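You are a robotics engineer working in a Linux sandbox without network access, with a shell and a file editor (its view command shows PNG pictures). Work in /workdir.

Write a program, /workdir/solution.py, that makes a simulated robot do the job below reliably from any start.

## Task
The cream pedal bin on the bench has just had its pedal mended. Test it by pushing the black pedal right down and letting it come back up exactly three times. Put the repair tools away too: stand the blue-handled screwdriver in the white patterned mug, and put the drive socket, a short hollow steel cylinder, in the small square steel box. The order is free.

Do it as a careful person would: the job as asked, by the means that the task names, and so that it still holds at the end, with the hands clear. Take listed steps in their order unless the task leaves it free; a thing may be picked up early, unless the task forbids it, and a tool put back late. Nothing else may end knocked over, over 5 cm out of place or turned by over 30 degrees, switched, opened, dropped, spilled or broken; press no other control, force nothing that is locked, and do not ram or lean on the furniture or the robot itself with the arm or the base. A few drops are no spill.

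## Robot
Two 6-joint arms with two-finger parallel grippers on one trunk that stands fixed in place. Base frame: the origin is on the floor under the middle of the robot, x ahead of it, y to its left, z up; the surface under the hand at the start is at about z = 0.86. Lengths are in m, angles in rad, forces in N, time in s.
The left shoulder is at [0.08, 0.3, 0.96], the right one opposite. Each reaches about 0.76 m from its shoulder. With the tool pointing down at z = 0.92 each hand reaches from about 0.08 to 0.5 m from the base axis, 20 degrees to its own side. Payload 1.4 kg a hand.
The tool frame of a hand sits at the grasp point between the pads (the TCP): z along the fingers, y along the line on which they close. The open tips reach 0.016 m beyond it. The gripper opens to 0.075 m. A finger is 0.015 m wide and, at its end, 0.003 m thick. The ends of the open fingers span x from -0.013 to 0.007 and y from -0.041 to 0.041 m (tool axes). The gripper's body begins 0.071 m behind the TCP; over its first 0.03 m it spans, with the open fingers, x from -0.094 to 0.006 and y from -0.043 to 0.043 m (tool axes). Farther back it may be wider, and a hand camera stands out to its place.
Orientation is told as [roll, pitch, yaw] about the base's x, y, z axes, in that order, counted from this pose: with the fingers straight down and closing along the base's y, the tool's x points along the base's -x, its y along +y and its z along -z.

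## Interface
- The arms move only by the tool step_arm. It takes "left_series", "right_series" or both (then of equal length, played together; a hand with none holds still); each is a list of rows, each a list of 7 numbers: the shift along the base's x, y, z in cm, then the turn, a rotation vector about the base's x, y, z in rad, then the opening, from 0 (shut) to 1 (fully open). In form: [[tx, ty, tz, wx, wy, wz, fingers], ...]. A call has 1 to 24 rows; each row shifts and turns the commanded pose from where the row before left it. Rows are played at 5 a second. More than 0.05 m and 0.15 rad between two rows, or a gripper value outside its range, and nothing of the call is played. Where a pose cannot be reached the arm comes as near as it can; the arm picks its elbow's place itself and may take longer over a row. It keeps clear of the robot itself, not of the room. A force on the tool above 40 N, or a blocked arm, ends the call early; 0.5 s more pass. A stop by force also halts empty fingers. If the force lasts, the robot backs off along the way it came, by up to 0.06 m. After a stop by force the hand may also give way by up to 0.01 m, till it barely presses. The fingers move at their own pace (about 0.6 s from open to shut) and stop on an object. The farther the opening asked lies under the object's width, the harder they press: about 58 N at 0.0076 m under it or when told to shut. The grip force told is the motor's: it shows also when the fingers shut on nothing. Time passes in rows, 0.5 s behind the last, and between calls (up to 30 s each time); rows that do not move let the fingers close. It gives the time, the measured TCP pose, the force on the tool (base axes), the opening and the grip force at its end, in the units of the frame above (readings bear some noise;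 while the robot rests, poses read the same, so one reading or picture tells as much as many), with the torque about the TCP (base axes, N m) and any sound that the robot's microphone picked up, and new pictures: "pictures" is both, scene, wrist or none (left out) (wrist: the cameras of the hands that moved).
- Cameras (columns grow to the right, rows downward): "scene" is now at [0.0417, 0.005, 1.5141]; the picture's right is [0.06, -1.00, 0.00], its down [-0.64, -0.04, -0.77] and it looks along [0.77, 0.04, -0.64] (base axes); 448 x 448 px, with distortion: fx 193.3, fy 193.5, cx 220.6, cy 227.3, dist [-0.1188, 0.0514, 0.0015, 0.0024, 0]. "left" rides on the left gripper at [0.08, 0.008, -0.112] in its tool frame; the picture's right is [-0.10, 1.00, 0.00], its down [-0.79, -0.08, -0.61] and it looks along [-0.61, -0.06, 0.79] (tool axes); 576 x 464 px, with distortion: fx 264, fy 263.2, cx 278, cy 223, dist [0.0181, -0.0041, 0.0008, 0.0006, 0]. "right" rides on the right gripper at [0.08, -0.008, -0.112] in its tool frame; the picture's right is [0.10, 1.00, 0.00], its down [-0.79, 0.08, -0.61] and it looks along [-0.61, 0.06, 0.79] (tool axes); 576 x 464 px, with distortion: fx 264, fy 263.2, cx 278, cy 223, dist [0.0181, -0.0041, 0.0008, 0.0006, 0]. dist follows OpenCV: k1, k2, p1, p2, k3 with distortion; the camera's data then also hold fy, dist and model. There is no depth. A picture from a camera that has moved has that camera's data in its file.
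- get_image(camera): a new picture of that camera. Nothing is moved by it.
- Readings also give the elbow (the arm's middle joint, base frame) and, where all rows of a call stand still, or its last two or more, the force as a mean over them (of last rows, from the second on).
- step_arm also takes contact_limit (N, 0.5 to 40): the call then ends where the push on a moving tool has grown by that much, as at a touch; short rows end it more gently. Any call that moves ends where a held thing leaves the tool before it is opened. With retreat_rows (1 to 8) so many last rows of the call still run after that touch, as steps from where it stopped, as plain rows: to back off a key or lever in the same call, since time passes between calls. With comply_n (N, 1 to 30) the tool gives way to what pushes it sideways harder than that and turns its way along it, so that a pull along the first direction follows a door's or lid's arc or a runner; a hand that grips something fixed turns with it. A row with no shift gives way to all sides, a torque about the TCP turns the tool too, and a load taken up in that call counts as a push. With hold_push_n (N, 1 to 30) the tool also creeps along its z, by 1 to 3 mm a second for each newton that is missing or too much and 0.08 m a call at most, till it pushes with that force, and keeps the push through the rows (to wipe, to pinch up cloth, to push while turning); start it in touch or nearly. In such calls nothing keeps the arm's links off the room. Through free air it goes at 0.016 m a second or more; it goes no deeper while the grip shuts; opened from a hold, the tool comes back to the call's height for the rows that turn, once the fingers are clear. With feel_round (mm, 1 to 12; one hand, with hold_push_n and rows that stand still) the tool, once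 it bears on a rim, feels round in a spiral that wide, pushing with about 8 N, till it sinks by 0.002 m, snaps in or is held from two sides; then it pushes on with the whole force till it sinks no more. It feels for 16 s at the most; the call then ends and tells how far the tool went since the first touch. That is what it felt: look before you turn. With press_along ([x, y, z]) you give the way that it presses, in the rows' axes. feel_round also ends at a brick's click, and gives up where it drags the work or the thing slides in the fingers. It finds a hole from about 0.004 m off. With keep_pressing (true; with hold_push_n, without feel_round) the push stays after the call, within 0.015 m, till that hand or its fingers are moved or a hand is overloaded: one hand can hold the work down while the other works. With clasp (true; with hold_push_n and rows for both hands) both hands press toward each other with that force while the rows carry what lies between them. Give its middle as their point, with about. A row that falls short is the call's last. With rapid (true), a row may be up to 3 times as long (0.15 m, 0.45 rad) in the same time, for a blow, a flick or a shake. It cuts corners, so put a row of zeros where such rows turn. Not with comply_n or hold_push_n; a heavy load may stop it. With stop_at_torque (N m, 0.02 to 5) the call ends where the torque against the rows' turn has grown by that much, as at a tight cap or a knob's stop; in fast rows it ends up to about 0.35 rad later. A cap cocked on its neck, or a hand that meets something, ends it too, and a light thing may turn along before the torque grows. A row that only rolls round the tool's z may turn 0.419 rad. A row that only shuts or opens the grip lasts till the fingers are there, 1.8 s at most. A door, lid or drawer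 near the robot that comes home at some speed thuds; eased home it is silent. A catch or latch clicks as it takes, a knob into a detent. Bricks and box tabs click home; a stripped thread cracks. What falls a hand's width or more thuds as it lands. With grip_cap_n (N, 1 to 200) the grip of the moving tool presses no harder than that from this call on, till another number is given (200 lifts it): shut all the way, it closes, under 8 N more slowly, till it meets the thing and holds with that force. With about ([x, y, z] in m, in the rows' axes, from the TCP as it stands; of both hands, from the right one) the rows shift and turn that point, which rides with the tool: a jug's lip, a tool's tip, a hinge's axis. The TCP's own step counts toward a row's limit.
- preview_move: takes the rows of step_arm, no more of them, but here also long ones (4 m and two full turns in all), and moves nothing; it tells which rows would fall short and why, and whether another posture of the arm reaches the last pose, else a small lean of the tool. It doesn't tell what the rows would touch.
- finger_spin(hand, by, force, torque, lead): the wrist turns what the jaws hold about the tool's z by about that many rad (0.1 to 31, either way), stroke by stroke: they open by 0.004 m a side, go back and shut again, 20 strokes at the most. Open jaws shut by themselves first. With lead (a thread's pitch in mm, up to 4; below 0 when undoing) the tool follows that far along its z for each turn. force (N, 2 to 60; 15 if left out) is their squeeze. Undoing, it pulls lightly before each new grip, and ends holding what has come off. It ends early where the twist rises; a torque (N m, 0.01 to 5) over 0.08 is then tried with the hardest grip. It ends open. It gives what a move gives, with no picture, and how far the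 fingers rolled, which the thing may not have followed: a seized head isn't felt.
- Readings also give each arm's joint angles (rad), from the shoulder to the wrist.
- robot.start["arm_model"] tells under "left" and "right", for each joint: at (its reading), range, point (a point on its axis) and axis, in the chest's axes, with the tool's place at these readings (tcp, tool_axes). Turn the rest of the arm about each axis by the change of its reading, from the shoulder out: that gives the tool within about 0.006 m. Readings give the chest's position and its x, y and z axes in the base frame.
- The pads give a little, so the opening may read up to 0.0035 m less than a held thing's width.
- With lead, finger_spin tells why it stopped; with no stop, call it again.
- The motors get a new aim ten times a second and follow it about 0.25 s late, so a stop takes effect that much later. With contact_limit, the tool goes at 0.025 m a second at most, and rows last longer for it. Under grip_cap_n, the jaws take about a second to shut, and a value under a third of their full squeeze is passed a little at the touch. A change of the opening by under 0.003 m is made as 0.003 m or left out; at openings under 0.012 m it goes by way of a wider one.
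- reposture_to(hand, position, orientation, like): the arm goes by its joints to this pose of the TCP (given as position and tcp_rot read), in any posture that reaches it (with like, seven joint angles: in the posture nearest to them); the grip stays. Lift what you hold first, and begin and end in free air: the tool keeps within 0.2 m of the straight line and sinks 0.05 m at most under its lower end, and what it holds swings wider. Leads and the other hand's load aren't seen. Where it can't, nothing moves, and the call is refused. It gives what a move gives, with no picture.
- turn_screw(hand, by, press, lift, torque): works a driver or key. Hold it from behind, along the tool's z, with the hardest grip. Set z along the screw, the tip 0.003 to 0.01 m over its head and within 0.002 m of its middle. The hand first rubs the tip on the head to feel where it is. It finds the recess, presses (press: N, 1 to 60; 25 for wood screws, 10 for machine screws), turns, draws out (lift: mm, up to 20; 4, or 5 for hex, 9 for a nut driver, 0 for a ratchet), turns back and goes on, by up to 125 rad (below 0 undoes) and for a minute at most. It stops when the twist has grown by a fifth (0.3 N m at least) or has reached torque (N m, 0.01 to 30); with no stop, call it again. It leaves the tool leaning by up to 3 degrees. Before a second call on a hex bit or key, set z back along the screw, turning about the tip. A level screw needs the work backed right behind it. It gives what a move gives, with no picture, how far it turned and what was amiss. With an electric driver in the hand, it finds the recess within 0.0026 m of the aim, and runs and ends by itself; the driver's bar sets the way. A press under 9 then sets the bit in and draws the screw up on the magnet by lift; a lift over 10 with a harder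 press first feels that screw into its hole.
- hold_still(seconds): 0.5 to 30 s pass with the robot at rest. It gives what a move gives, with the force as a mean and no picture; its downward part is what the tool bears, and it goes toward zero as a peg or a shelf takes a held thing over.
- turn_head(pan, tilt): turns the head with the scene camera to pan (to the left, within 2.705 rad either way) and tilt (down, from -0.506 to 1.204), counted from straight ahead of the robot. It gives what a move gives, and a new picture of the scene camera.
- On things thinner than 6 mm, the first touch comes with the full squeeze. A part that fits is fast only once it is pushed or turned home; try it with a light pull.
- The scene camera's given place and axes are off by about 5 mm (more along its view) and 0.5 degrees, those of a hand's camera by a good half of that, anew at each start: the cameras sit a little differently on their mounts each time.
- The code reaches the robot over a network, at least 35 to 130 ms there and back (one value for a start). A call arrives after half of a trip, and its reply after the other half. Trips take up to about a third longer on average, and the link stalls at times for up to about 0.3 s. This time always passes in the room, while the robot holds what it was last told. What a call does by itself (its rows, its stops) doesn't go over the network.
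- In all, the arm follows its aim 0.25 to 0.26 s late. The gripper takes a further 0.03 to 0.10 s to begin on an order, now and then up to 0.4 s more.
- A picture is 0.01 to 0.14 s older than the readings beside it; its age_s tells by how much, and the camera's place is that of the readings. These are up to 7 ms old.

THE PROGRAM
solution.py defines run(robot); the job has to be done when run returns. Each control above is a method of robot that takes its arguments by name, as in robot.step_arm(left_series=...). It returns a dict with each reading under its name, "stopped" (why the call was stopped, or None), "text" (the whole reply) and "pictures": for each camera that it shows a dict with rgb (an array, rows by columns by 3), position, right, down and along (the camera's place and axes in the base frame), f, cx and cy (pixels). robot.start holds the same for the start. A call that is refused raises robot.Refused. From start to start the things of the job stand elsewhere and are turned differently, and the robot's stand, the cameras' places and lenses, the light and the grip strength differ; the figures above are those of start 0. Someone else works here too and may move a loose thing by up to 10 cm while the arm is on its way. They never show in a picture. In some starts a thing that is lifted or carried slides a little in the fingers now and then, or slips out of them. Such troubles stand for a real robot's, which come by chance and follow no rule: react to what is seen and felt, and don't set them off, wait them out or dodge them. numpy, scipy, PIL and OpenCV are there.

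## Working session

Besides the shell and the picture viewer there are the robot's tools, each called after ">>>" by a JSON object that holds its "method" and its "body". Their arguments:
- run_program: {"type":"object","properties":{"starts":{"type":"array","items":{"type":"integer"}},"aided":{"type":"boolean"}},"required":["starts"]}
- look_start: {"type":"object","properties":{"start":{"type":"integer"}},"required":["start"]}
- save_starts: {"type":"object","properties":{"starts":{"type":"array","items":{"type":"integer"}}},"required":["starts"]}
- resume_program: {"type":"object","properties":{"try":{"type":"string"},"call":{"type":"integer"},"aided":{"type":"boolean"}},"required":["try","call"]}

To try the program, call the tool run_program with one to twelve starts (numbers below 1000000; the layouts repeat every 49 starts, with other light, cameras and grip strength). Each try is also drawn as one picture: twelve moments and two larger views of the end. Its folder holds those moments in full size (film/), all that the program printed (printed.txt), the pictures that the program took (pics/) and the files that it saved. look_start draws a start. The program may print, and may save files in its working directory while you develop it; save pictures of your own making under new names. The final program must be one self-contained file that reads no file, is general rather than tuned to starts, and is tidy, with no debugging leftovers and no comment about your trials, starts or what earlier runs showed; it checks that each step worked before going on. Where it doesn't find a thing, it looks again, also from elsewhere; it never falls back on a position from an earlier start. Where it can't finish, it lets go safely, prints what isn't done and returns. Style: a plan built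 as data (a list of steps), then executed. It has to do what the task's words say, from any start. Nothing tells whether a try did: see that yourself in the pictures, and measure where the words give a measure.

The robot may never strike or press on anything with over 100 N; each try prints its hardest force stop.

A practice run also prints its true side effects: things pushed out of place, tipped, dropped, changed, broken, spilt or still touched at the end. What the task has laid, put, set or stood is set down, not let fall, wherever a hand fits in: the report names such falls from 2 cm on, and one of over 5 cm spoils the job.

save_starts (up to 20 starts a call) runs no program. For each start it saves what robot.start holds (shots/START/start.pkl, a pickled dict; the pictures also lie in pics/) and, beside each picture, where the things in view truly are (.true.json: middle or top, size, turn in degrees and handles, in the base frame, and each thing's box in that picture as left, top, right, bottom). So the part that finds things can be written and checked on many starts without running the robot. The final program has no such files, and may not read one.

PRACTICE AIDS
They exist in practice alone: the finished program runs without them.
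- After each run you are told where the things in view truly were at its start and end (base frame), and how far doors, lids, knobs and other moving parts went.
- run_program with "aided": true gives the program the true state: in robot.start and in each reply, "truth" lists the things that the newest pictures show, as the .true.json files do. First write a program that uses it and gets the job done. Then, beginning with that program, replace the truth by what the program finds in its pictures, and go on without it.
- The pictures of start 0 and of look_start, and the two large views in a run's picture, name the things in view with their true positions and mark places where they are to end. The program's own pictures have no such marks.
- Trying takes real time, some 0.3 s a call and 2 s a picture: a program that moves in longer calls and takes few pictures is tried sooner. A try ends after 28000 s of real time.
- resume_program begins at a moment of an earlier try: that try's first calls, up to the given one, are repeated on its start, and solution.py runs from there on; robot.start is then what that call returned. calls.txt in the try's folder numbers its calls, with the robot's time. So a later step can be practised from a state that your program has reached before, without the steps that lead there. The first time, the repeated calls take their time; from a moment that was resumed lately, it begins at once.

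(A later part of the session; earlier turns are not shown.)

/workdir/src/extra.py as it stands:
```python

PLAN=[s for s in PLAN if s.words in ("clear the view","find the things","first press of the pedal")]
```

```bash
cd /workdir && ls && ls src && wc -l src/*.py && cat build.py && cat src/core.py
```

```text
__pycache__
bench0.pkl
build.py
cam.py
dev.py
dump.py
dump2.py
es.py
extra
gmask.pkl
gt.py
kin.py
map0.pkl
mkmap.py
mkmap2.py
pics
pn.py
rec.py
reg.py
runs
sheet.py
shots
solution.py
src
start0
tl.py
tr.py
viz
vz.py
__pycache__
core.py
extra.py
job.py
plan.py
vision.py
  331 src/core.py
    2 src/extra.py
  345 src/job.py
  203 src/plan.py
  276 src/vision.py
 1157 total
"""python build.py [dev]: join src/ into solution.py"""
import sys,re
dev='dev' in sys.argv
out=''
for n in ['core','plan','vision','job']:
    s=open(f'/workdir/src/{n}.py').read()
    s=re.sub(r'^from \w+ import \*  # dev\n','',s)
    out+=s+'\n'
if not dev: out=''.join(l for l in out.splitlines(True) if not l.rstrip().endswith('# dev'))
out=out.rstrip()+'\n'
if dev:
    out+='''

import pickle
class Rec:
    def __init__(s,robot):
        s._r=robot;s.start=robot.start;s.Refused=robot.Refused;s.LOG=[]
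    def __getattr__(s,n):
        f=getattr(s._r,n)
        def g(**k):
            r=f(**k);s.LOG.append(dict(control=n,args=k,reply=r,tag=None));return r
        return g
def plain(x):
    if isinstance(x,Arm): return x.name
    if isinstance(x,(tuple,list)): return [plain(v) for v in x]
    return x
real_run=run
def run(robot):
    global REC
    REC=Rec(robot)
    try: real_run(REC)
    finally:
        pickle.dump((REC.start,REC.LOG),open('log.pkl','wb'));pickle.dump(plain(NOTES),open('notes.pkl','wb'))
'''
    import os
    if os.path.exists('/workdir/src/extra.py'): out+=open('/workdir/src/extra.py').read()
open('/workdir/solution.py','w').write(out)
compile(out,'solution.py','exec');print(len(out.splitlines()),'lines')
"""Put the socket and the screwdriver away, then test the bin's pedal three times.

The head camera finds the things roughly. The hand's camera then places each one
relative to the fingers, by fitting its known outline. Heights are found by touch.
PLAN, at the end of the file, lists the steps.
"""
from collections import namedtuple
from itertools import product

import cv2
import numpy as np
from scipy.spatial.transform import Rotation

NOTES = []  # dev
def note(*a): NOTES.append((len(REC.LOG), a))  # dev
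# ---------------------------------------------------------------- geometry

TABLE = 0.86
X, Y, Z = np.eye(3)
FINGERS_DOWN = np.diag([-1.0, 1.0, -1.0])

# An obstacle, as an upright cylinder. Where something may stick out of it, only the
# share `trust` of a sideways gap counts.
Post = namedtuple("Post", "x y radius top trust", defaults=[1.0])


class Trouble(Exception):
    """A step did not come out as expected."""


def norm(v):
    return np.linalg.norm(v, axis=-1)


def unit(v):
    return v / (norm(v)[..., None] + 1e-12)


def level(angle):
    """Horizontal unit vectors with these headings."""
    angle = np.asarray(angle, float)
    return np.stack([np.cos(angle), np.sin(angle), 0 * angle], -1)


def heading(v):
    return np.arctan2(v[..., 1], v[..., 0])


def turn(axis, angle=1.0):
    """Rotation matrices for the rotation vectors axis * angle."""
    vectors = np.asarray(axis, float) * np.asarray(angle, float)[..., None]
    return Rotation.from_rotvec(vectors.reshape(-1, 3)).as_matrix().reshape(vectors.shape + (3,))


def turn_between(first, second):
    """The rotation vector that takes one orientation to the other."""
    return Rotation.from_matrix(second @ first.T).as_rotvec()


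def leaning(azimuth, tilt, roll=0.0):
    """Tool orientation with the fingers tilted from straight down toward an azimuth."""
    return turn(Z, azimuth) @ turn(-Y, tilt) @ FINGERS_DOWN @ turn(Z, roll)


def grid(*ranges):
    """All combinations of the given values, one array for each range."""
    return [a.ravel() for a in np.meshgrid(*ranges, indexing="ij")]


def gap_to(posts, centres, radii):
    """Least distance from spheres to the posts."""
    gap = np.full(centres.shape[:-2], 1.0)
    for post in posts:
        side = (np.hypot(centres[..., 0] - post.x, centres[..., 1] - post.y) - post.radius - radii) * post.trust
        gap = np.minimum(gap, np.maximum(side, centres[..., 2] - post.top - radii).min(-1))
    return gap


# ---------------------------------------------------------------- the arms

SHOULDER_PLACE = np.array([0.06, 0.3, 0.96])
SHOULDER, UPPER_ARM, WRIST, HAND, HAND_OFFSET = 0.02, 0.264, 0.074, 0.1663, 0.044
FOREARM, FOREARM_BEND = np.hypot(0.245, 0.06), np.arctan2(0.06, 0.245)
JOINT_LOW = np.array([-2.583, -1.536, 0.035, -1.536, 0.035, -2.06])
JOINT_HIGH = np.array([3.019, 2.06, 3.054, 1.536, 3.107, 2.06])
LEAST_BEND = 0.3  # with a straighter elbow the arm no longer follows its command
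STIFFNESS = np.array([80.0, 80.0, 80.0, 10.0, 10.0, 10.0])  # N m / rad
ARM_LAG, WRIST_LAG = 0.165, 0.075  # rad; a joint that lags by 0.2 counts as blocked
FULL_OPENING = 0.075
FINGERTIP = np.array([0.0, 0.0, 0.015])
HAND_CAMERA = np.array([0.08, 0.0, -0.112])

# Spheres (x, y, z, radius) in the tool frame; a finger's y counts from its pad.
FINGER_SPHERES = np.array([[-0.002, 0.0, 0.009, 0.007], [-0.005, 0.002, -0.018, 0.009],
                           [-0.006, 0.004, -0.05, 0.012], [-0.035, 0.004, -0.052, 0.012]])
BODY_SPHERES = np.array([[x, y, -0.09, 0.025] for x, y in product((-0.016, -0.044, -0.072), (-0.022, 0.022))]
                        + [[-0.044, 0, -0.125, 0.036], [-0.044, 0, -0.166, 0.04],
                           [0.035, 0, -0.12, 0.016], [*HAND_CAMERA, 0.02]])
NO_LOAD = np.zeros((0, 4))


class Arm:
    """Kinematics of one arm, and its moves. `aim` mirrors the commanded pose."""

    def __init__(self, body, name):
        self.body, self.name = body, name
        self.side = 1.0 if name == "left" else -1.0
        self.base = SHOULDER_PLACE * [1, self.side, 1]
        self.aim = self.pose
        self.grip = min(self.opening / FULL_OPENING, 1.0)
        self.load = NO_LOAD
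        self.in_step = True

    @property
    def pose(self):
        state = self.body.state
        turned = Rotation.from_euler("xyz", state[self.name + "_tcp_rot"]).as_matrix()
        return np.array(state[self.name + "_position"]), turned @ FINGERS_DOWN

    @property
    def opening(self):
        return self.body.state[self.name + "_opening"]

    def azimuth(self, point):
        return heading(point - self.base)

    def forward(self, q):
        """Tool position and orientation, and the places of elbow and wrist."""
        q = np.asarray(q, float)
        out = level(-self.side * q[..., 0])
        across = np.cross(Z, out)

        def along(angle):
            return np.sin(angle)[..., None] * out + np.cos(angle)[..., None] * Z

        pitch = q[..., 1] + q[..., 2] + q[..., 3]
        elbow = self.base + SHOULDER * out + UPPER_ARM * along(q[..., 1])
        wrist = elbow + FOREARM * along(q[..., 1] + q[..., 2] - FOREARM_BEND)
        yaw, roll = self.side * (q[..., 4:5] - np.pi / 2), -self.side * q[..., 5:6]
        z = np.cos(yaw) * along(pitch) + np.sin(yaw) * across
        y = np.cos(yaw) * across - np.sin(yaw) * along(pitch)
        x = along(pitch + np.pi / 2)
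        x, y = np.cos(roll) * x + np.sin(roll) * y, np.cos(roll) * y - np.sin(roll) * x
        position = wrist + WRIST * along(pitch) + HAND * z + HAND_OFFSET * x
        return position, np.stack([x, y, z], -1), elbow, wrist

    def inverse(self, position, orientation):
        """Joint angles, and how far they stay from their limits (below 0: out of reach)."""
        x, z = orientation[..., 0], orientation[..., 2]
        centre = position - HAND * z - HAND_OFFSET * x - self.base
        out = level(heading(centre))
        across = np.cross(Z, out)
        yaw = np.arcsin(np.clip((z * across).sum(-1), -1, 1))
        pitch = (np.arctan2((z * out).sum(-1), z[..., 2]) + np.pi / 2) % (2 * np.pi) - np.pi / 2
        sin, cos = np.sin(pitch), np.cos(pitch)
        far, high = (centre * out).sum(-1) - SHOULDER - WRIST * sin, centre[..., 2] - WRIST * cos
        fold = (far ** 2 + high ** 2 - UPPER_ARM ** 2 - FOREARM ** 2) / (2 * UPPER_ARM * FOREARM)
        bend = np.arccos(np.clip(fold, -1, 1))
        lift = np.arctan2(far, high) - np.arctan2(FOREARM * np.sin(bend), UPPER_ARM + FOREARM * np.cos(bend))
        ahead = sin[..., None] * out + cos[..., None] * Z
        x0 = cos[..., None] * out - sin[..., None] * Z
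        y0 = np.cos(yaw)[..., None] * across - np.sin(yaw)[..., None] * ahead
        roll = np.arctan2((x * y0).sum(-1), (x * x0).sum(-1))
        q = np.stack([-self.side * heading(centre), lift, bend + FOREARM_BEND, pitch - lift - bend - FOREARM_BEND,
                      np.pi / 2 + self.side * yaw, -self.side * roll], -1)
        room = np.minimum(q - JOINT_LOW, JOINT_HIGH - q).min(-1)
        return q, np.minimum(room, np.where(fold < 1, bend, 1 - fold) - LEAST_BEND)

    def torques(self, q, force):
        """Joint torques that make the fingertips push with this force."""
        nudged = np.asarray(q)[..., None, :] + 1e-4 * np.vstack([np.zeros(6), np.eye(6)])
        position, orientation, _, _ = self.forward(nudged)
        tips = position + orientation @ FINGERTIP
        return ((tips[..., 1:, :] - tips[..., :1, :]) @ force) / 1e-4

    def clearance(self, q, posts, opening=None, load=None, at_work=False):
        """Least gap to the bench and the posts. At work, fingers and load may touch the bench."""
        position, orientation, elbow, wrist = self.forward(q)
        finger = FINGER_SPHERES + [0, (self.grip * FULL_OPENING if opening is None else opening) / 2, 0, 0]
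        spheres = np.vstack([BODY_SPHERES, finger, finger * [1, -1, 1, 1], self.load if load is None else load])
        hand = position[..., None, :] + spheres[:, :3] @ np.swapaxes(orientation, -1, -2)
        centres = np.concatenate([np.stack([elbow, (elbow + wrist) / 2, wrist], -2), hand], -2)
        radii = np.r_[0.05, 0.04, 0.04, spheres[:, 3]]
        height = (centres[..., 2] - TABLE - radii)[..., :3 + len(BODY_SPHERES) if at_work else None]
        return np.minimum(gap_to(posts, centres, radii), height.min(-1))

    def rows(self, poses):
        """step_arm rows that lead from the commanded pose through the given ones."""
        poses = [self.aim] + list(poses)
        return [[*map(float, (b[0] - a[0]) * 100), *map(float, turn_between(a[1], b[1])), float(self.grip)]
                for a, b in zip(poses, poses[1:])]

    def play(self, poses):
        self.body.play({self: poses})

    def straight(self, position, orientation=None, step=0.03):
        """Poses along a straight line from the commanded pose."""
        start, turned = self.aim
        swing = np.zeros(3) if orientation is None else turn_between(turned, orientation)
        count = int(max(norm(position - start) / step, norm(swing) / 0.12)) + 1
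        return [(start + (position - start) * k, turn(swing, k) @ turned) for k in np.arange(1, count + 1) / count]

    def swing(self, corners, step=0.045):
        """Poses along straight joint moves from the commanded pose through the corners."""
        corners = [self.inverse(*self.aim)[0], *corners]
        fine = np.vstack([np.linspace(a, b, 80) for a, b in zip(corners, corners[1:])])
        position, orientation, _, _ = self.forward(fine)
        turned = Rotation.from_matrix(orientation[1:] @ np.swapaxes(orientation[:-1], 1, 2)).magnitude()
        effort = np.r_[0, np.cumsum(np.maximum(norm(np.diff(position, axis=0)) / step, turned / (3 * step)))]
        marks = np.linspace(0, effort[-1], int(effort[-1]) + 2)[1:]
        q = np.stack([np.interp(marks, effort, angles) for angles in fine.T], -1)
        return list(zip(*self.forward(q)[:2]))

    def route(self, goal, posts):
        """Corners of a short joint path that keeps clear, and low while something is held."""
        start = self.inverse(*self.aim)[0]
        random = np.random.default_rng(0)
        spread = random.random((400, 1, 1)) * [0.3, 0.6, 0.6, 0.6, 0.2, 0.3]
        vias = start + (goal - start) * np.array([[0.2], [0.8]]) + spread * random.normal(size=(400, 2, 6))
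        corners = np.concatenate([np.tile(start, (400, 1, 1)), vias.clip(JOINT_LOW + 0.05, JOINT_HIGH - 0.05),
                                  np.tile(goal, (400, 1, 1))], 1)
        corners[0, 1:3] = start + (goal - start) * np.array([[0.2], [0.8]])
        paths = np.concatenate([np.linspace(corners[:, k], corners[:, k + 1], n, axis=1)
                                for k, n in enumerate((6, 14, 6))], 1)
        gaps = self.clearance(paths, posts)
        position, orientation, _, _ = self.forward(paths)
        travelled = norm(np.diff(position, axis=1)).cumsum(1)
        ends = np.minimum(gaps[:, :1] + 0.3 * travelled, gaps[:, -1:] + 0.3 * (travelled[:, -1:] - travelled))
        squeeze = np.maximum(np.minimum(ends, 0.04) - gaps[:, 1:], 0).max(1)
        astray = (norm(self.inverse(position, orientation)[0] - paths) > 0.01).any(1) | (position[..., 0] < 0).any(1)
        cost = norm(np.diff(paths, axis=1)).sum(1) + 2 * travelled[:, -1] + 150 * squeeze + 100 * astray
        cost += 10 * position[..., 2].mean(1) * bool(len(self.load))
        best = cost.argmin()
        if gaps[best].min() < min(gaps[0, 0], gaps[0, -1], 0.015) - 0.008:
            raise Trouble(f"the {self.name} arm finds no clear way")
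        return corners[best, 1:]

    def travel(self, position, orientation, posts):
        """Go through free air to a pose, and come to rest there."""
        goal, room = self.inverse(position, orientation)
        if room < 0:
            raise Trouble(f"the {self.name} arm cannot reach there")
        self.get_in_step()
        poses = self.swing(self.route(goal, posts), 0.035 if len(self.load) else 0.045)
        self.play(poses + poses[-1:])

    def move(self, position, orientation=None, step=0.03):
        self.play(self.straight(position, orientation, step))

    def glide(self, position, orientation, step=0.02):
        """Go straight to a pose nearby. The joints are soft, so the command keeps its lead over the reading."""
        poses = self.straight(position + self.aim[0] - self.pose[0], orientation, step)
        self.play(poses + poses[-1:])

    def settle(self, position, across):
        """Shift the command until the reading lies on the line through a position along `across`."""
        for _ in range(2):
            error = np.cross(across, np.cross(position - self.pose[0], across))
            if norm(error) > 0.003:
                self.move(self.aim[0] + error * min(1.0, 0.015 / norm(error)))

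    def lower(self, goal, down, doubt):
        """Go down toward a goal that is known to within `doubt` until the tool stops following, and ease off.
        Gives how far short of the goal it stopped."""
        lost = 0.0
        while (goal - self.pose[0]) @ down > -0.02 - doubt:
            before = self.pose[0]
            stride = np.clip((goal - before) @ down - doubt, 0.006, 0.03)
            self.move(self.aim[0] + stride * down, step=max(stride / 3.9, 0.0035))
            missed = stride - (self.pose[0] - before) @ down
            lost = lost + missed if missed > 0.002 else 0.0
            note("lower", stride, missed, (goal - self.pose[0]) @ down)  # dev
            if lost > 0.009:
                self.move(self.aim[0] - (lost - 0.002) * down)
                return (goal - self.pose[0]) @ down
        raise Trouble(f"the {self.name} hand meets nothing where it should")

    def bear_down(self, depth, force):
        """From a touch, push something down by a depth and keep it there, in one call. The command leads the joints
        by what they give. The push leans outward to spare the wrist, which may lag far only while the call lasts."""
        position, orientation = self.pose
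        rows = np.arange(1, 25)
        depths = depth * np.interp(rows, [0, 5, 10, 16], [0, 0.1, 0.4, 1])
        way = self.inverse(position - depths[:, None] * Z, orientation)[0]
        gives = self.torques(way, 0.27 * level(-self.side * way[0, 0]) - Z) / STIFFNESS  # rad for each newton
        force = min(force, ARM_LAG / np.abs(gives[-1, :3]).max())
        held = min(0.4 * force, WRIST_LAG / np.abs(gives[-1, 3:]).max())
        forces = np.interp(rows, [0, 5, 16, 19, 24], [0, 0.65 * force, force, force, held])
        note("stroke", force, held, way[0], force * gives[-1])  # dev
        self.play(list(zip(*self.forward(way + forces[:, None] * gives)[:2])))

        self.grip = opening / FULL_OPENING
        self.play([self.aim] * 2)

    def get_in_step(self):
        """After a stop the commanded pose is known only roughly; in free air, set it anew."""
        if not self.in_step:
            position, orientation = self.pose
            angles = Rotation.from_matrix(orientation @ FINGERS_DOWN).as_euler("xyz")
            self.body.call("reposture_to", hand=self.name, position=position.tolist(), orientation=angles.tolist())
            self.aim, self.in_step = (position, orientation), True


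class Body:
    """The link to the robot, with its latest readings."""

    def __init__(self, robot):
        self.robot, self.state, self.sounds = robot, dict(robot.start), ""
        self.arms = [Arm(self, "left"), Arm(self, "right")]

    def call(self, control, **arguments):
        try:
            reply = getattr(self.robot, control)(**arguments)
        except self.robot.Refused as refusal:
            raise Trouble(f"{control} was refused: {refusal}") from None
        self.state.update(reply)
        self.sounds += str(reply.get("heard") or "")
        return reply

    def play(self, moves):
        """Lead each of the given arms through its list of poses, all at once."""
        for first in range(0, max(map(len, moves.values())), 24):
            count = min(24, max(map(len, moves.values())) - first)
            parts = {arm: (poses + poses[-1:] * (first + count))[first:first + count] for arm, poses in moves.items()}
            reply = self.call("step_arm", **{arm.name + "_series": arm.rows(poses) for arm, poses in parts.items()})
            for arm, poses in parts.items():
                arm.aim = arm.pose if reply["stopped"] else poses[-1]
                arm.in_step &= not reply["stopped"]
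            if reply["stopped"]:
                raise Trouble(reply["stopped"])
```

```bash
cd /workdir && cat src/plan.py
```

```text
from core import *  # dev

# ---------------------------------------------------------------- choosing poses

# position: the socket's middle, the screwdriver's grip point, the middle of the pedal's top, the foot
# of mug and box. axis: the socket's own, toward the screwdriver's tip, from the bin to its pedal.
Thing = namedtuple("Thing", "position axis")
Choice = namedtuple("Choice", "cost arm position orientation")

HOME_OF = {"socket": "box", "screwdriver": "mug"}
TIP_REACH, BUTT_REACH = 0.133, 0.037  # from the screwdriver's grip point
MUG_HEIGHT, MUG_FLOOR, BOX_FLOOR = 0.105, 0.006, 0.003
BIN_SETBACK, PEDAL_TRAVEL = 0.15, 0.026
HOVER, WORK_OPENING = 0.09, 0.06


def standing(thing):
    return abs(thing.axis[2]) > 0.7


def spheres_of(name, thing):
    """Spheres that cover a tool."""
    stations = {"socket": [(0, 0.018)],
                "screwdriver": [(-0.025, 0.015), (0, 0.015), (0.03, 0.014), (0.06, 0.01), (0.095, 0.005),
                                (TIP_REACH - 0.004, 0.004)]}[name]
    return np.array([[*(thing.position + along * thing.axis), radius] for along, radius in stations])


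def posts_of(things, without=()):
    """The things on the bench as obstacles. The mug's handle may point any way."""
    posts = []
    for name, thing in things.items():
        x, y, z = thing.position
        if name == "pedal":
            posts.append(Post(*(thing.position - BIN_SETBACK * thing.axis)[:2], 0.125, TABLE + 0.39))
        if name in without:
            continue
        if name == "pedal":
            posts += [Post(*(thing.position + k * np.cross(Z, thing.axis))[:2], 0.026, z) for k in (-0.023, 0, 0.023)]
        elif name == "mug":
            posts.append(Post(x, y, 0.043, TABLE + MUG_HEIGHT, 0.5))
        elif name == "box":
            posts.append(Post(x, y, 0.04, TABLE + 0.025, 0.8))
        else:
            posts += [Post(x, y, radius, z + radius) for x, y, z, radius in spheres_of(name, thing)]
    return posts


def in_hand(thing, position, orientation):
    """A thing as seen from a tool pose."""
    return Thing((thing.position - position) @ orientation, thing.axis @ orientation)


def way_out(orientation):
    """The direction in which a hand backs away from the bench: up and along its fingers."""
    return unit(Z - orientation[..., 2])


def reach_cost(arm, waypoints, orientations, posts, opening=WORK_OPENING, load=NO_LOAD):
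    """How cramped the arm is at the worst waypoint, for each orientation; inf where it will not do."""
    q, room = arm.inverse(np.stack(np.broadcast_arrays(*waypoints)), orientations)
    room, gap = room.min(0), np.full(len(orientations), -1.0)
    reached = room > 0.03
    gap[reached] = arm.clearance(q[:, reached], posts, opening, load, at_work=True).min(0)
    twist = 0.5 * np.abs(q[0, :, 4] - np.pi / 2) + 0.1 * np.abs(q[0, :, 5])
    return np.where(gap > 0, 8 * np.maximum(0.22 - room, 0) + 80 * np.maximum(0.03 - gap, 0) + twist, np.inf)


def cheapest(arm, costs, positions, orientations):
    best = np.argmin(costs)
    return Choice(costs[best], arm, np.broadcast_to(positions, (len(costs), 3))[best], orientations[best])


def grasp_orientations(headings, pitches, banks):
    """Tool x toward the heading, banked about that line, pitched about the closing line."""
    return turn(Z, headings + np.pi) @ turn(X, banks) @ turn(-Y, pitches) @ FINGERS_DOWN


def grasp_points(positions, orientations):
    """Where the TCP goes. A leaning hand takes hold nearer its tips, which keeps its camera off the bench."""
    fingers = orientations[..., 2]
    return positions + 0.0055 * Z - 0.02 * (1 + fingers[..., 2:]) * fingers


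def grasp_centre(points, orientations):
    return points - grasp_points(np.zeros(3), orientations)


def grasp_cost(arm, positions, orientations, posts):
    points = grasp_points(positions, orientations)
    waypoints = [points, points + HOVER * way_out(orientations), points + 0.05 * Z]
    bank, tilt = orientations[:, 2, 1], 1 + orientations[:, 2, 2]
    return reach_cost(arm, waypoints, orientations, posts) + 6 * bank ** 2 + 2 * tilt


def into_box(arm, hold, orientation, things):
    """The tool pose that sets the socket, held at this orientation, on the floor of the box."""
    box = things["box"]
    spins, tilts = grid(np.arange(0, 2 * np.pi, 0.15), [0, -0.15, 0.15, -0.3, 0.3])
    orientations = turn(Z, spins) @ orientation @ turn(Y, tilts)
    positions = box.position + (BOX_FLOOR + 0.015) * Z - orientations @ hold.position
    costs = reach_cost(arm, [positions, positions + HOVER * way_out(orientations), positions + 0.05 * Z],
                       orientations, posts_of(things, ("socket", "box")), 0.04)
    diagonal = np.cos(4 * (heading(orientations[..., 1]) - heading(box.axis)))
    return cheapest(arm, costs + 6 * np.abs(tilts) + 0.1 * diagonal, positions, orientations)


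def into_mug(arm, hold, _, things):
    """The tool pose that stands the screwdriver on its tip in the mug. The tip has to be on the camera's side."""
    if hold.axis[0] < 0:
        return Choice(np.inf, arm, None, None)
    mug = things["mug"]
    out = level(arm.azimuth(mug.position))
    spins, leans, shifts = grid(np.arange(0, 2 * np.pi, 0.1), np.linspace(-0.3, 0.3, 7), [0.004, 0.014])
    upright = Rotation.align_vectors([-Z], [hold.axis])[0].as_matrix()
    orientations = turn(np.cross(Z, out), leans) @ turn(Z, spins) @ upright
    down = orientations @ hold.axis
    tips = mug.position + (MUG_FLOOR + 0.05) * Z - shifts[:, None] * out + 0.05 * down
    positions = tips - orientations @ (hold.position + TIP_REACH * hold.axis)
    waypoints = [positions, positions - 0.06 * down, positions - 0.125 * down, positions - 0.06 * orientations[..., 2]]
    costs = reach_cost(arm, waypoints, orientations, posts_of(things, ("screwdriver",)))
    return cheapest(arm, costs + 12 * leans ** 2 + 60 * shifts, positions, orientations)


INTO = {"socket": into_box, "screwdriver": into_mug}


def choose_grasp(arms, name, things):
    """The best grasp from which the tool can go home; failing that, the best grasp. Tells which it is."""
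    thing, posts = things[name], posts_of(things, (name,))
    direct, relayed = [], []
    if standing(thing):
        groups = [(np.arange(0, 2 * np.pi, 0.15), pitch, 0.0) for pitch in np.arange(0.0, 1.0, 0.07)]
    else:
        groups = [(heading(thing.axis) + flip, pitch, np.linspace(-0.6, 0.6, 13))
                  for flip, pitch in product((0, np.pi), np.arange(-0.45, 0.95, 0.15))]
    for arm, group in product(arms, groups):
        orientations = grasp_orientations(*grid(*group))
        grasp = cheapest(arm, grasp_cost(arm, thing.position, orientations, posts),
                         grasp_points(thing.position, orientations), orientations)
        if np.isfinite(grasp.cost):
            home = INTO[name](arm, in_hand(thing, grasp.position, grasp.orientation), grasp.orientation, things)
            direct.append(grasp._replace(cost=grasp.cost + home.cost))
            relayed.append(grasp._replace(cost=grasp.cost + 6))
    if not direct:
        raise Trouble(f"no hand can grasp the {name}")
    direct, relayed = (min(choices, key=lambda choice: choice.cost) for choices in (direct, relayed))
    return (direct, True) if direct.cost < relayed.cost else (relayed, False)


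def choose_relay(arms, arm, name, hold, orientation, things):
    """Where to set a tool down so that it can be taken again the right way round, nearer its home."""
    thing, home, front = things[name], things[HOME_OF[name]], things["pedal"].axis
    taker = min(arms, key=lambda other: norm(home.position - other.base))
    sideways = home.position - thing.position
    sideways = (sideways - (sideways @ front) * front) * [1, 1, 0]
    on_bench = [other.position for other in things.values()] + [spheres_of(name, thing)[-2:][0, :3]]
    room_in_front = max((point - thing.position) @ front for point in on_bench)
    shares, forths, spins = grid(np.linspace(-0.1, 0.8, 7), np.linspace(-0.03, room_in_front, 4),
                                 np.arange(0, 2 * np.pi, 0.2))
    spots = thing.position + shares[:, None] * sideways + forths[:, None] * front
    orientations = turn(Z, spins) @ orientation
    positions, posts = spots - orientations @ hold.position, posts_of(things, (name,))
    costs = reach_cost(arm, [positions, positions + HOVER * way_out(orientations), positions + 0.05 * Z],
                       orientations, posts, load=spheres_of(name, hold))
    if name == "socket":
        options = [grasp_orientations(taker.azimuth(spots) + np.pi, pitch, 0.0) for pitch in (0.2, 0.5, 0.8)]
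    else:
        options = [grasp_orientations(heading(orientations @ hold.axis), 0.0, bank) for bank in (0, -0.3, 0.3)]
    costs += 2 * np.min([grasp_cost(taker, spots, option, posts) for option in options], 0)
    return cheapest(arm, costs + 3 * norm(spots - thing.position), positions, orientations)


def choose_press(arms, things):
    """The tool pose on the pedal that lets a soft arm push hardest while keeping clear of the bin."""
    pedal, choices = things["pedal"], []
    for arm in arms:
        azimuth = arm.azimuth(pedal.position)
        swerves, tilts, rolls = grid(np.linspace(-0.4, 0.4, 5), np.arange(0.3, 1.3, 0.04), [-1.6, -1.3, 1.3, 1.6])
        orientations = leaning(azimuth + swerves, tilts, rolls)
        positions = pedal.position + 0.005 * pedal.axis + 0.004 * Z - orientations @ FINGERTIP
        waypoints = [positions, positions + HOVER * way_out(orientations), positions - (PEDAL_TRAVEL + 0.005) * Z]
        costs = reach_cost(arm, waypoints, orientations, posts_of(things, ("pedal",)), 0.0)
        lags = np.abs(arm.torques(arm.inverse(positions, orientations)[0], -Z) / STIFFNESS)
        costs += 400 * lags[:, :3].max(1) + 100 * lags[:, 3:].max(1)
        choices.append(cheapest(arm, costs, positions, orientations))
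    return min(choices, key=lambda choice: choice.cost)


def choose_view(arm, point, posts, distance, steepness, near=None):
    """A pose from which the hand's camera has a clear sight of a point, looking down at about that slope."""
    swerves, tilts, rolls, sides, farther = grid(np.linspace(-0.9, 0.9, 7), np.arange(0.1, 1.3, 0.15),
                                                 np.linspace(-1.2, 1.2, 5), [-0.4, 0, 0.4], [1.0, 1.3, 1.7])
    orientations = leaning(arm.azimuth(point) + swerves, tilts, rolls)
    sights = (orientations @ unit(np.stack([0 * sides - 0.38, sides, 0 * sides + 1], -1))[..., None])[..., 0]
    positions = point - (distance * farther)[:, None] * sights - orientations @ HAND_CAMERA
    q, room = arm.inverse(positions, orientations)
    gap = arm.clearance(q, posts)
    costs = 4 * np.abs(np.arcsin(-sights[:, 2]) - steepness) + 2 * farther + 0.3 * np.abs(q[:, 5])
    costs += 0.5 * np.abs(q[:, 4] - np.pi / 2) + 60 * np.maximum(0.05 - gap, 0) + 2 * (sides == 0) * bool(len(arm.load))
    if near is not None:
        costs += 8 * norm(positions - near.position) + norm(q - arm.inverse(near.position, near.orientation)[0])
    return cheapest(arm, np.where((room > 0.1) & (gap > 0.025), costs, np.inf), positions, orientations)
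```

```bash
cd /workdir && cat src/vision.py
```

```text
from plan import *  # dev

# ---------------------------------------------------------------- seeing

# edges: pairs of end points; normals: of the two faces at each edge; cues: (colour, weight, points that have it);
# rest: height of the origin over the bench; yaws and pitch: how finely to search; good: the least score of a find.
Shape = namedtuple("Shape", "edges normals cues rest yaws pitch good")
Fit = namedtuple("Fit", "score position orientation")

# How far height and lean may be off, the heights to search at, the places to try at each, the finest blur in pixels.
Style = namedtuple("Style", "height lean levels seeds blur")
FROM_HEAD = Style(0.001, 0.003, [0.0], 4, 0.6)
FROM_HAND = Style(0.007, 0.04, [-0.012, 0.0, 0.012], 2, 1.0)
FOLLOWING = Style(0.003, 0.02, [], 0, 1.0)
IN_HAND = Style(0.005, 0.08, [], 0, 1.0)


def circle(radius, count, height=0.0):
    return radius * level(np.arange(count) * 2 * np.pi / count) + height * Z


def block(xs, ys, zs):
    return np.stack(grid(xs, ys, zs), -1)


def plate(half_x, half_y, corner):
    """A rectangle with rounded corners."""
    arcs = corner * level((np.arange(4)[:, None] + np.linspace(0, 1, 4)) * np.pi / 2)
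    return (arcs + (np.sign(circle(1, 8)[1::2]) * [half_x - corner, half_y - corner, 0])[:, None]).reshape(-1, 3)


def solid(section, profile, piece, orientation=np.eye(3), offset=(0, 0, 0)):
    """Short edges of a body whose section is scaled along a profile of (height, scale), with their faces' normals."""
    rings = np.array([scale * section + height * Z for height, scale in profile]) @ orientation.T + offset
    onward = np.roll(rings, -1, 1)
    faces = unit(np.cross((onward - rings)[1:] + (onward - rings)[:-1], np.diff(rings, axis=0)))
    ends = [(rings[1:-1], onward[1:-1]), (rings[:-1], rings[1:])]
    sides = [(faces[:-1], faces[1:]), (faces, np.roll(faces, 1, 1))]
    ends, sides = (np.vstack([np.stack(pair, 2).reshape(-1, 2, 3) for pair in pairs]) for pairs in (ends, sides))
    cuts = [np.linspace(a, b, int(norm(b - a) / piece + 0.8) + 1) for a, b in ends]
    edges = np.vstack([np.stack([cut[:-1], cut[1:]], 1) for cut in cuts])
    return edges, np.repeat(sides, [len(cut) - 1 for cut in cuts], 0)


def joined(*solids):
    return [np.vstack(parts) for parts in zip(*solids)]


ROUND, LYING = circle(1.0, 28), turn(Y, np.pi / 2)
SOCKET_PROFILE = [(-0.015, 0.0129), (-0.015, 0.013), (0.015, 0.0135), (0.015, 0.0134)]
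GROOVE_PROFILE = [(-0.0075, 0.0131), (-0.0075, 0.0132), (-0.0074, 0.0132)]
BORE_PROFILE = [(0.015, 0.0091), (0.015, 0.009), (0.0149, 0.009)]
HANDLE_PROFILE = [(-0.038, 0.0059), (-0.038, 0.006), (-0.027, 0.0137), (0.022, 0.0137), (0.043, 0.0088),
                  (0.057, 0.0116), (0.062, 0.003), (0.1, 0.003)]
BOX_PROFILE = [(0, 0.0508), (0, 0.0509), (0.025, 0.0509), (0.025, 0.0508)]
MUG_PROFILE = [(0.001, 0.0339), (0.001, 0.034), (0.03, 0.036), (0.103, 0.043), (0.103, 0.0429)]
PEDAL_PROFILE = [(-0.01, 0.96), (-0.01, 0.97), (-0.007, 1.01), (-0.003, 1.01), (0, 0.95), (0, 0.9)]
BIN_PROFILE = [(-0.021, 0.1189), (-0.021, 0.119), (0.1, 0.119)]
SHAPES = {
    "socket": Shape(*joined(solid(ROUND, SOCKET_PROFILE, 0.002), solid(ROUND, GROOVE_PROFILE, 0.004),
                            solid(ROUND, BORE_PROFILE, 0.001)),
                    [("black", 1.0, circle(0.004, 5, 0.015)), ("bench", 0.7, circle(0.022, 10, 0.008)),
                     ("bench", 0.3, circle(0.036, 10, -0.005))], 0.015, 1, 0.004, 0.33),
    "screwdriver": Shape(*solid(ROUND, HANDLE_PROFILE, 0.005, LYING),
                         [("blue", 1.0, block(np.linspace(-0.028, 0.052, 7), [-0.004, 0.004], 0)),
                          ("bench", 0.5, block(np.linspace(-0.03, 0.07, 4), [-0.028, 0.028], 0)),
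                          ("blue", 1.0, block([-0.021, -0.015], np.linspace(-0.024, 0.024, 13), 0)),
                          ("blue", -1.0, block([0.039, 0.045], np.linspace(-0.024, 0.024, 13), 0))],
                         0.0125, 24, 0.008, 0.22),
    "box": Shape(*solid(circle(1.0, 8)[1::2], BOX_PROFILE, 0.006),
                 [("steel", 1.0, block([-0.024, 0, 0.024], [-0.024, 0, 0.024], [0.008, 0.02])),
                  ("bench", 0.7, circle(0.07, 14, 0.012))], 0.0, 1, 0.008, 0.18),
    "mug": Shape(*solid(ROUND, MUG_PROFILE, 0.009),
                 [("pale", 1.0, np.vstack([circle(0.028, 9, MUG_HEIGHT), circle(0.012, 3, MUG_HEIGHT)])),
                  ("patterned", 0.4, np.vstack([circle(0.022, 8, -0.002), circle(0.022, 7, 0.012)])),
                  ("wood", 0.25, circle(0.075, 14))], 0.0, 1, 0.008, 0.2),
    "pedal": Shape(*joined(solid(plate(0.0245, 0.0475, 0.012), PEDAL_PROFILE, 0.005),
                           solid(circle(1.0, 48), BIN_PROFILE, 0.02, offset=-BIN_SETBACK * X)),
                   [("dark", 1.0, block([-0.012, 0.012], np.linspace(-0.036, 0.036, 4), -0.003)),
                    ("pale", 1.0, block(-0.06, [-0.06, 0, 0.06], [0.0, 0.03, 0.08, 0.15])),
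                    ("bench", 0.5, block([0.03, 0.07], [-0.08, 0.08], -0.044))], 0.044, 24, 0.012, 0.2),
}
SHAPES["boxed socket"] = SHAPES["socket"]._replace(cues=SHAPES["socket"].cues[:1], rest=0.015 + BOX_FLOOR)
TWINS = {"screwdriver": [(0.024, np.pi)], "box": [(0.0, np.pi / 4)]}  # shifts and turns that look much alike


def ramp(values, low, high):
    """-1 at low and beyond, 1 at high and beyond."""
    return np.clip(2 * (values - low) / (high - low) - 1, -1, 1)


def placed(points, positions, orientations):
    return positions[:, None] + points.reshape(-1, 3) @ orientations.swapaxes(1, 2)


class View:
    """A picture without lens distortion. Its colours count from those of the bench around a point."""

    def __init__(self, picture, around, reach, hidden):
        height, width = picture["rgb"].shape[:2]
        lens = np.array([[picture["f"], 0, picture["cx"]], [0, picture["fy"], picture["cy"]], [0, 0, 1]])
        straight = lens + np.outer([30, 30, 0], Z)
        sources = cv2.initUndistortRectifyMap(lens, np.array(picture["dist"], float), None, straight,
                                              (width + 60, height + 60), cv2.CV_32FC1)
        self.origin = np.array(picture["position"])
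        self.projection = (straight @ np.array([picture[axis] for axis in ("right", "down", "along")])).T
        self.seen = cv2.remap(np.ones((height, width), np.float32), *sources, cv2.INTER_NEAREST)
        self.colours, self.grains = {}, {}
        self.hide(hidden)
        image = cv2.remap(picture["rgb"].astype(np.float32), *sources, cv2.INTER_LINEAR, None, cv2.BORDER_REPLICATE)
        red, green, blue = np.log(image + 6).transpose(2, 0, 1)
        self.tones = np.dstack([(red + 2 * green + blue) / 4, blue - red, green - (red + blue) / 2])
        self.tones[..., 1:] = cv2.GaussianBlur(self.tones[..., 1:], (0, 0), 0.8)
        self.tones -= self.wood_tones(around * [1, 1, 0] + TABLE * Z, reach)
        self.colours = self.judge_colours(picture["f"] * 0.014 / norm(around - self.origin))

    def project(self, points):
        scaled = (points - self.origin) @ self.projection
        return (scaled[..., :2] / np.maximum(scaled[..., 2:], 0.01)).clip(-9999, 9999).astype(np.float32)

    def sample(self, image, points):
        return cv2.remap(image, self.project(points.reshape(-1, *points.shape[-2:])), None, cv2.INTER_LINEAR)

    def hide(self, bodies):
        """Disregard what lies within the outline of each set of points."""
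        for corners, image in product(bodies, [self.seen, *self.colours.values(), *self.grains.values()]):
            cv2.fillConvexPoly(image, cv2.convexHull(self.project(corners).astype(np.int32)), 0)

    def wood_tones(self, around, reach):
        spots = around + np.array([circle(share * reach, 30) for share in np.linspace(0.3, 1.0, 10)])
        tones = self.sample(self.tones, spots)[self.sample(self.seen, spots) > 0.9]
        if len(tones) < 10:
            raise Trouble("the bench is out of sight")
        tones = tones[tones[:, 0] >= np.percentile(tones[:, 0], 90) - 0.8]
        return np.median(tones[tones[:, 1] <= np.percentile(tones[:, 1], 60)], 0)

    def judge_colours(self, patch):
        """For each colour a map from -1 (not it) to 1 (it); 0 where nothing is seen. A pattern has black and
        white within a patch of so many pixels."""
        light, cool, leafy = self.tones.transpose(2, 0, 1)
        plain = ramp(np.abs(leafy + 0.03), 0.22, 0.12)
        near = np.ones((2 * round(patch) + 1,) * 2, np.uint8)
        darkest, lightest = cv2.erode(light * self.seen, near), cv2.dilate(light, near)
        tests = {"patterned": [ramp(darkest, -0.35, -0.9), ramp(lightest, -0.7, -0.3)],
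                 "black": [ramp(light, -0.2, -1.3)],
                 "dark": [ramp(light - cool, -0.25, -0.6), ramp(light, 0.1, -0.15), ramp(cool, -0.05, 0.1)],
                 "blue": [ramp(cool, 0.25, 0.75), plain],
                 "steel": [ramp(cool, 0.08, 0.24), ramp(cool, 0.75, 0.55), ramp(light, 0.15, -0.1), plain],
                 "pale": [ramp(cool, 0.04, 0.17), ramp(light, -0.5, -0.15), plain],
                 "wood": [ramp(np.abs(cool), 0.22, 0.1), ramp(light, -1.2, -0.7), plain],
                 "bench": [ramp(light - 2 * cool, -0.9, -0.45), plain]}
        return {colour: np.min(maps, 0) * self.seen for colour, maps in tests.items()}

    def grain(self, blur):
        """Where the picture has edges, and how they run (as cosine and sine of twice their angle)."""
        if blur not in self.grains:
            down, right = np.gradient(blur * cv2.GaussianBlur(self.tones[..., :2], (0, 0), blur), axis=(0, 1))
            parts = np.stack([down ** 2 - right ** 2, -2 * down * right, down ** 2 + right ** 2], 2).sum(-1)
            parts = cv2.GaussianBlur(parts, (0, 0), 0.6 * blur)
            strength = np.sqrt(parts[..., 2:]) + 1e-4
            self.grains[blur] = parts[..., :2] * self.seen[..., None] / (strength * (strength + 0.06))
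        return self.grains[blur]

    def colour_score(self, shape, positions, orientations):
        scores = [self.sample(self.colours[colour], placed(points, positions, orientations)).mean(1)
                  for colour, _, points in shape.cues]
        return np.average(scores, 0, [weight for _, weight, _ in shape.cues])

    def outline(self, shape, position, orientation):
        """The edges that show from here: creases of faces in sight, and the silhouette."""
        sights = (self.origin - position) @ orientation - shape.edges.mean(1)
        facing = (shape.normals * sights[:, None]).sum(-1) > 0
        crease = shape.normals.prod(1).sum(-1) < 0.5
        return shape.edges[np.where(crease, facing.any(1), facing[:, 0] != facing[:, 1])]

    def edge_score(self, edges, positions, orientations, blur):
        ends = self.project(placed(edges, positions, orientations))
        first, second = ends[:, ::2], ends[:, 1::2]
        (right, down), length = (second - first).transpose(2, 0, 1), norm(second - first) + 1e-3
        grain = cv2.remap(self.grain(blur), (first + second) / 2, None, cv2.INTER_LINEAR)
        agreement = (grain[..., 0] * (right ** 2 - down ** 2) + grain[..., 1] * 2 * right * down) / length ** 2
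        return np.average(agreement, 1, length / norm(edges[:, 1] - edges[:, 0]))

    def refine(self, shape, seed, style):
        """Shift and turn a shape until it fits best, by drawing ever closer samples.
        Height is varied along the line of sight, which leaves the shape in place in the picture."""
        sight = unit(seed.position - self.origin)
        shifts = np.array([X, Y, sight / max(abs(sight[2]), 0.4)])
        doubt = np.array([1.0, 1.0, style.height, style.lean, style.lean, 9.0])
        scatter = np.diag(np.square([*[0.7 * shape.pitch] * 2, *doubt[2:5], np.pi / max(shape.yaws, 8)]))
        random, middle = np.random.default_rng(0), np.zeros(6)
        for blur in (3, 3, 3, 2, 2, 2, 1.4, 1.4, 1.4, 1, 1, 1, 1):
            samples = np.vstack([middle, random.multivariate_normal(middle, scatter, 120)])
            positions = seed.position + samples[:, :3] @ shifts
            orientations = turn(samples[:, 3:] * [1, 1, 0]) @ turn(Z, samples[:, 5]) @ seed.orientation
            edges = self.outline(shape, positions[0], orientations[0])
            sharp = self.edge_score(edges, positions, orientations, blur * style.blur)
            coloured = self.colour_score(shape, positions, orientations)
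            best = np.argsort(0.004 * np.square(samples / doubt).sum(1) - sharp - 0.5 * coloured)[:15]
            scatter = 0.3 * scatter + 0.7 * (samples[best] - middle).T @ (samples[best] - middle) / len(best)
            middle = samples[best].mean(0)
        return Fit(sharp[best[0]] * max(coloured[best[0]], 0), positions[best[0]], orientations[best[0]])

    def seeds(self, shape, style, around, reach):
        """The places, well apart and within an arm's length, that suit the shape best at a first glance."""
        steps = np.arange(-reach, reach, shape.pitch)
        spots = block(steps, steps, 0.0)
        spots = around + spots[(norm(spots) < reach) & (norm(np.abs(around + spots) - SHOULDER_PLACE) < 0.82)]
        if not len(spots):
            return
        yaws = turn(Z, np.arange(shape.yaws) * 2 * np.pi / shape.yaws)
        parts = np.array_split(spots, len(spots) // 20000 + 1)
        scores = np.array([np.hstack([self.colour_score(shape, part, yaw[None]) for part in parts]) for yaw in yaws])
        likely = np.argsort(-scores.max(0))[:400 if shape.yaws > 1 else 2500]
        spots, yaws, scores = spots[likely], yaws[scores.argmax(0)[likely]], scores.max(0)[likely]
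        scores += 2 * self.edge_score(self.outline(shape, self.origin - 9 * Z, np.eye(3)), spots, yaws, 2 * style.blur)
        for _ in range(style.seeds):
            best = scores.argmax()
            if scores[best] > 0.3:
                yield Fit(scores[best], spots[best], yaws[best])
            scores[norm(spots - spots[best]) < 0.025] = 0

    def fits(self, name, style, around, reach, hint=None):
        """Fits of a shape within reach of a point, the best first. A hint is a pose to try as well."""
        shape = SHAPES[name]
        seeds = [seed for height in style.levels for seed in self.seeds(shape, style, around + height * Z, reach)]
        seeds += [Fit(0, seed.position + shift * seed.orientation[:, 0], turn(Z, angle) @ seed.orientation)
                  for seed, (shift, angle) in product(seeds, TWINS.get(name, []))]
        fits = [self.refine(shape, seed, style) for seed in seeds + [hint] * bool(hint)]
        return sorted(fits, key=lambda fit: -fit.score)


BALL = unit(block([-1, 0, 1], [-1, 0, 1], [-1, 0, 1]))


def capsule(centres, radii):
    return (np.array(centres)[:, None] + np.reshape(radii, (-1, 1, 1)) * BALL).reshape(-1, 3)


def hand_outline(arm):
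    """Corners of the fingers, of the gripper's body and of what it holds."""
    position, orientation = arm.pose
    finger = np.vstack([block([-0.013, 0.006], [0, 0.003], 0.016), block([-0.06, 0.008], [0, 0.033], -0.06)])
    finger += arm.opening / 2 * Y
    parts = [finger, finger * [1, -1, 1], block([-0.09, 0.01], [-0.058, 0.058], [-0.068, -0.13])]
    return [position + corners @ orientation.T for corners in parts]


def load_outline(arm):
    position, orientation = arm.pose
    centres = position + arm.load[:, :3] @ orientation.T
    return [capsule(centres[k:k + 2], arm.load[k:k + 2, 3] + 0.003) for k in range(len(centres))]


def arm_outline(arm):
    position, orientation = arm.pose
    _, _, elbow, wrist = arm.forward(arm.inverse(position, orientation)[0])
    hand = position + BODY_SPHERES[:, :3] @ orientation.T
    parts = [([arm.base, elbow], 0.055), ([elbow, wrist], 0.05), ([wrist, hand[7]], 0.045), (hand[:8], 0.03),
             (hand[8:], 0.02)]
    return [capsule(*part) for part in parts] + hand_outline(arm) + load_outline(arm)


def bin_outline(pedal):
    body = np.vstack([circle(0.122, 16, -0.04), circle(0.135, 16, 0.31)]) - BIN_SETBACK * X
    return [pedal.position + corners @ turn(Z, heading(pedal.axis)).T for corners in (body, plate(0.026, 0.05, 0.01))]


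def front_edge(view, pedal):
    """How far in front of the pedal the lit top of the bench ends."""
    forths = np.arange(0.08, 0.5, 0.005)
    spots = block(forths, np.linspace(-0.4, 0.4, 40), TABLE) @ turn(Z, heading(pedal.axis)).T
    spots = spots.reshape(len(forths), -1, 3) + pedal.position * [1, 1, 0]
    light, seen = view.sample(view.tones, spots)[..., 0], view.sample(view.seen, spots) > 0.9
    ended = ((light > -0.25) & seen).sum(1) < 0.25 * seen.sum(1)
    return forths[np.argmax(ended)] if ended.any() else forths[-1]
```

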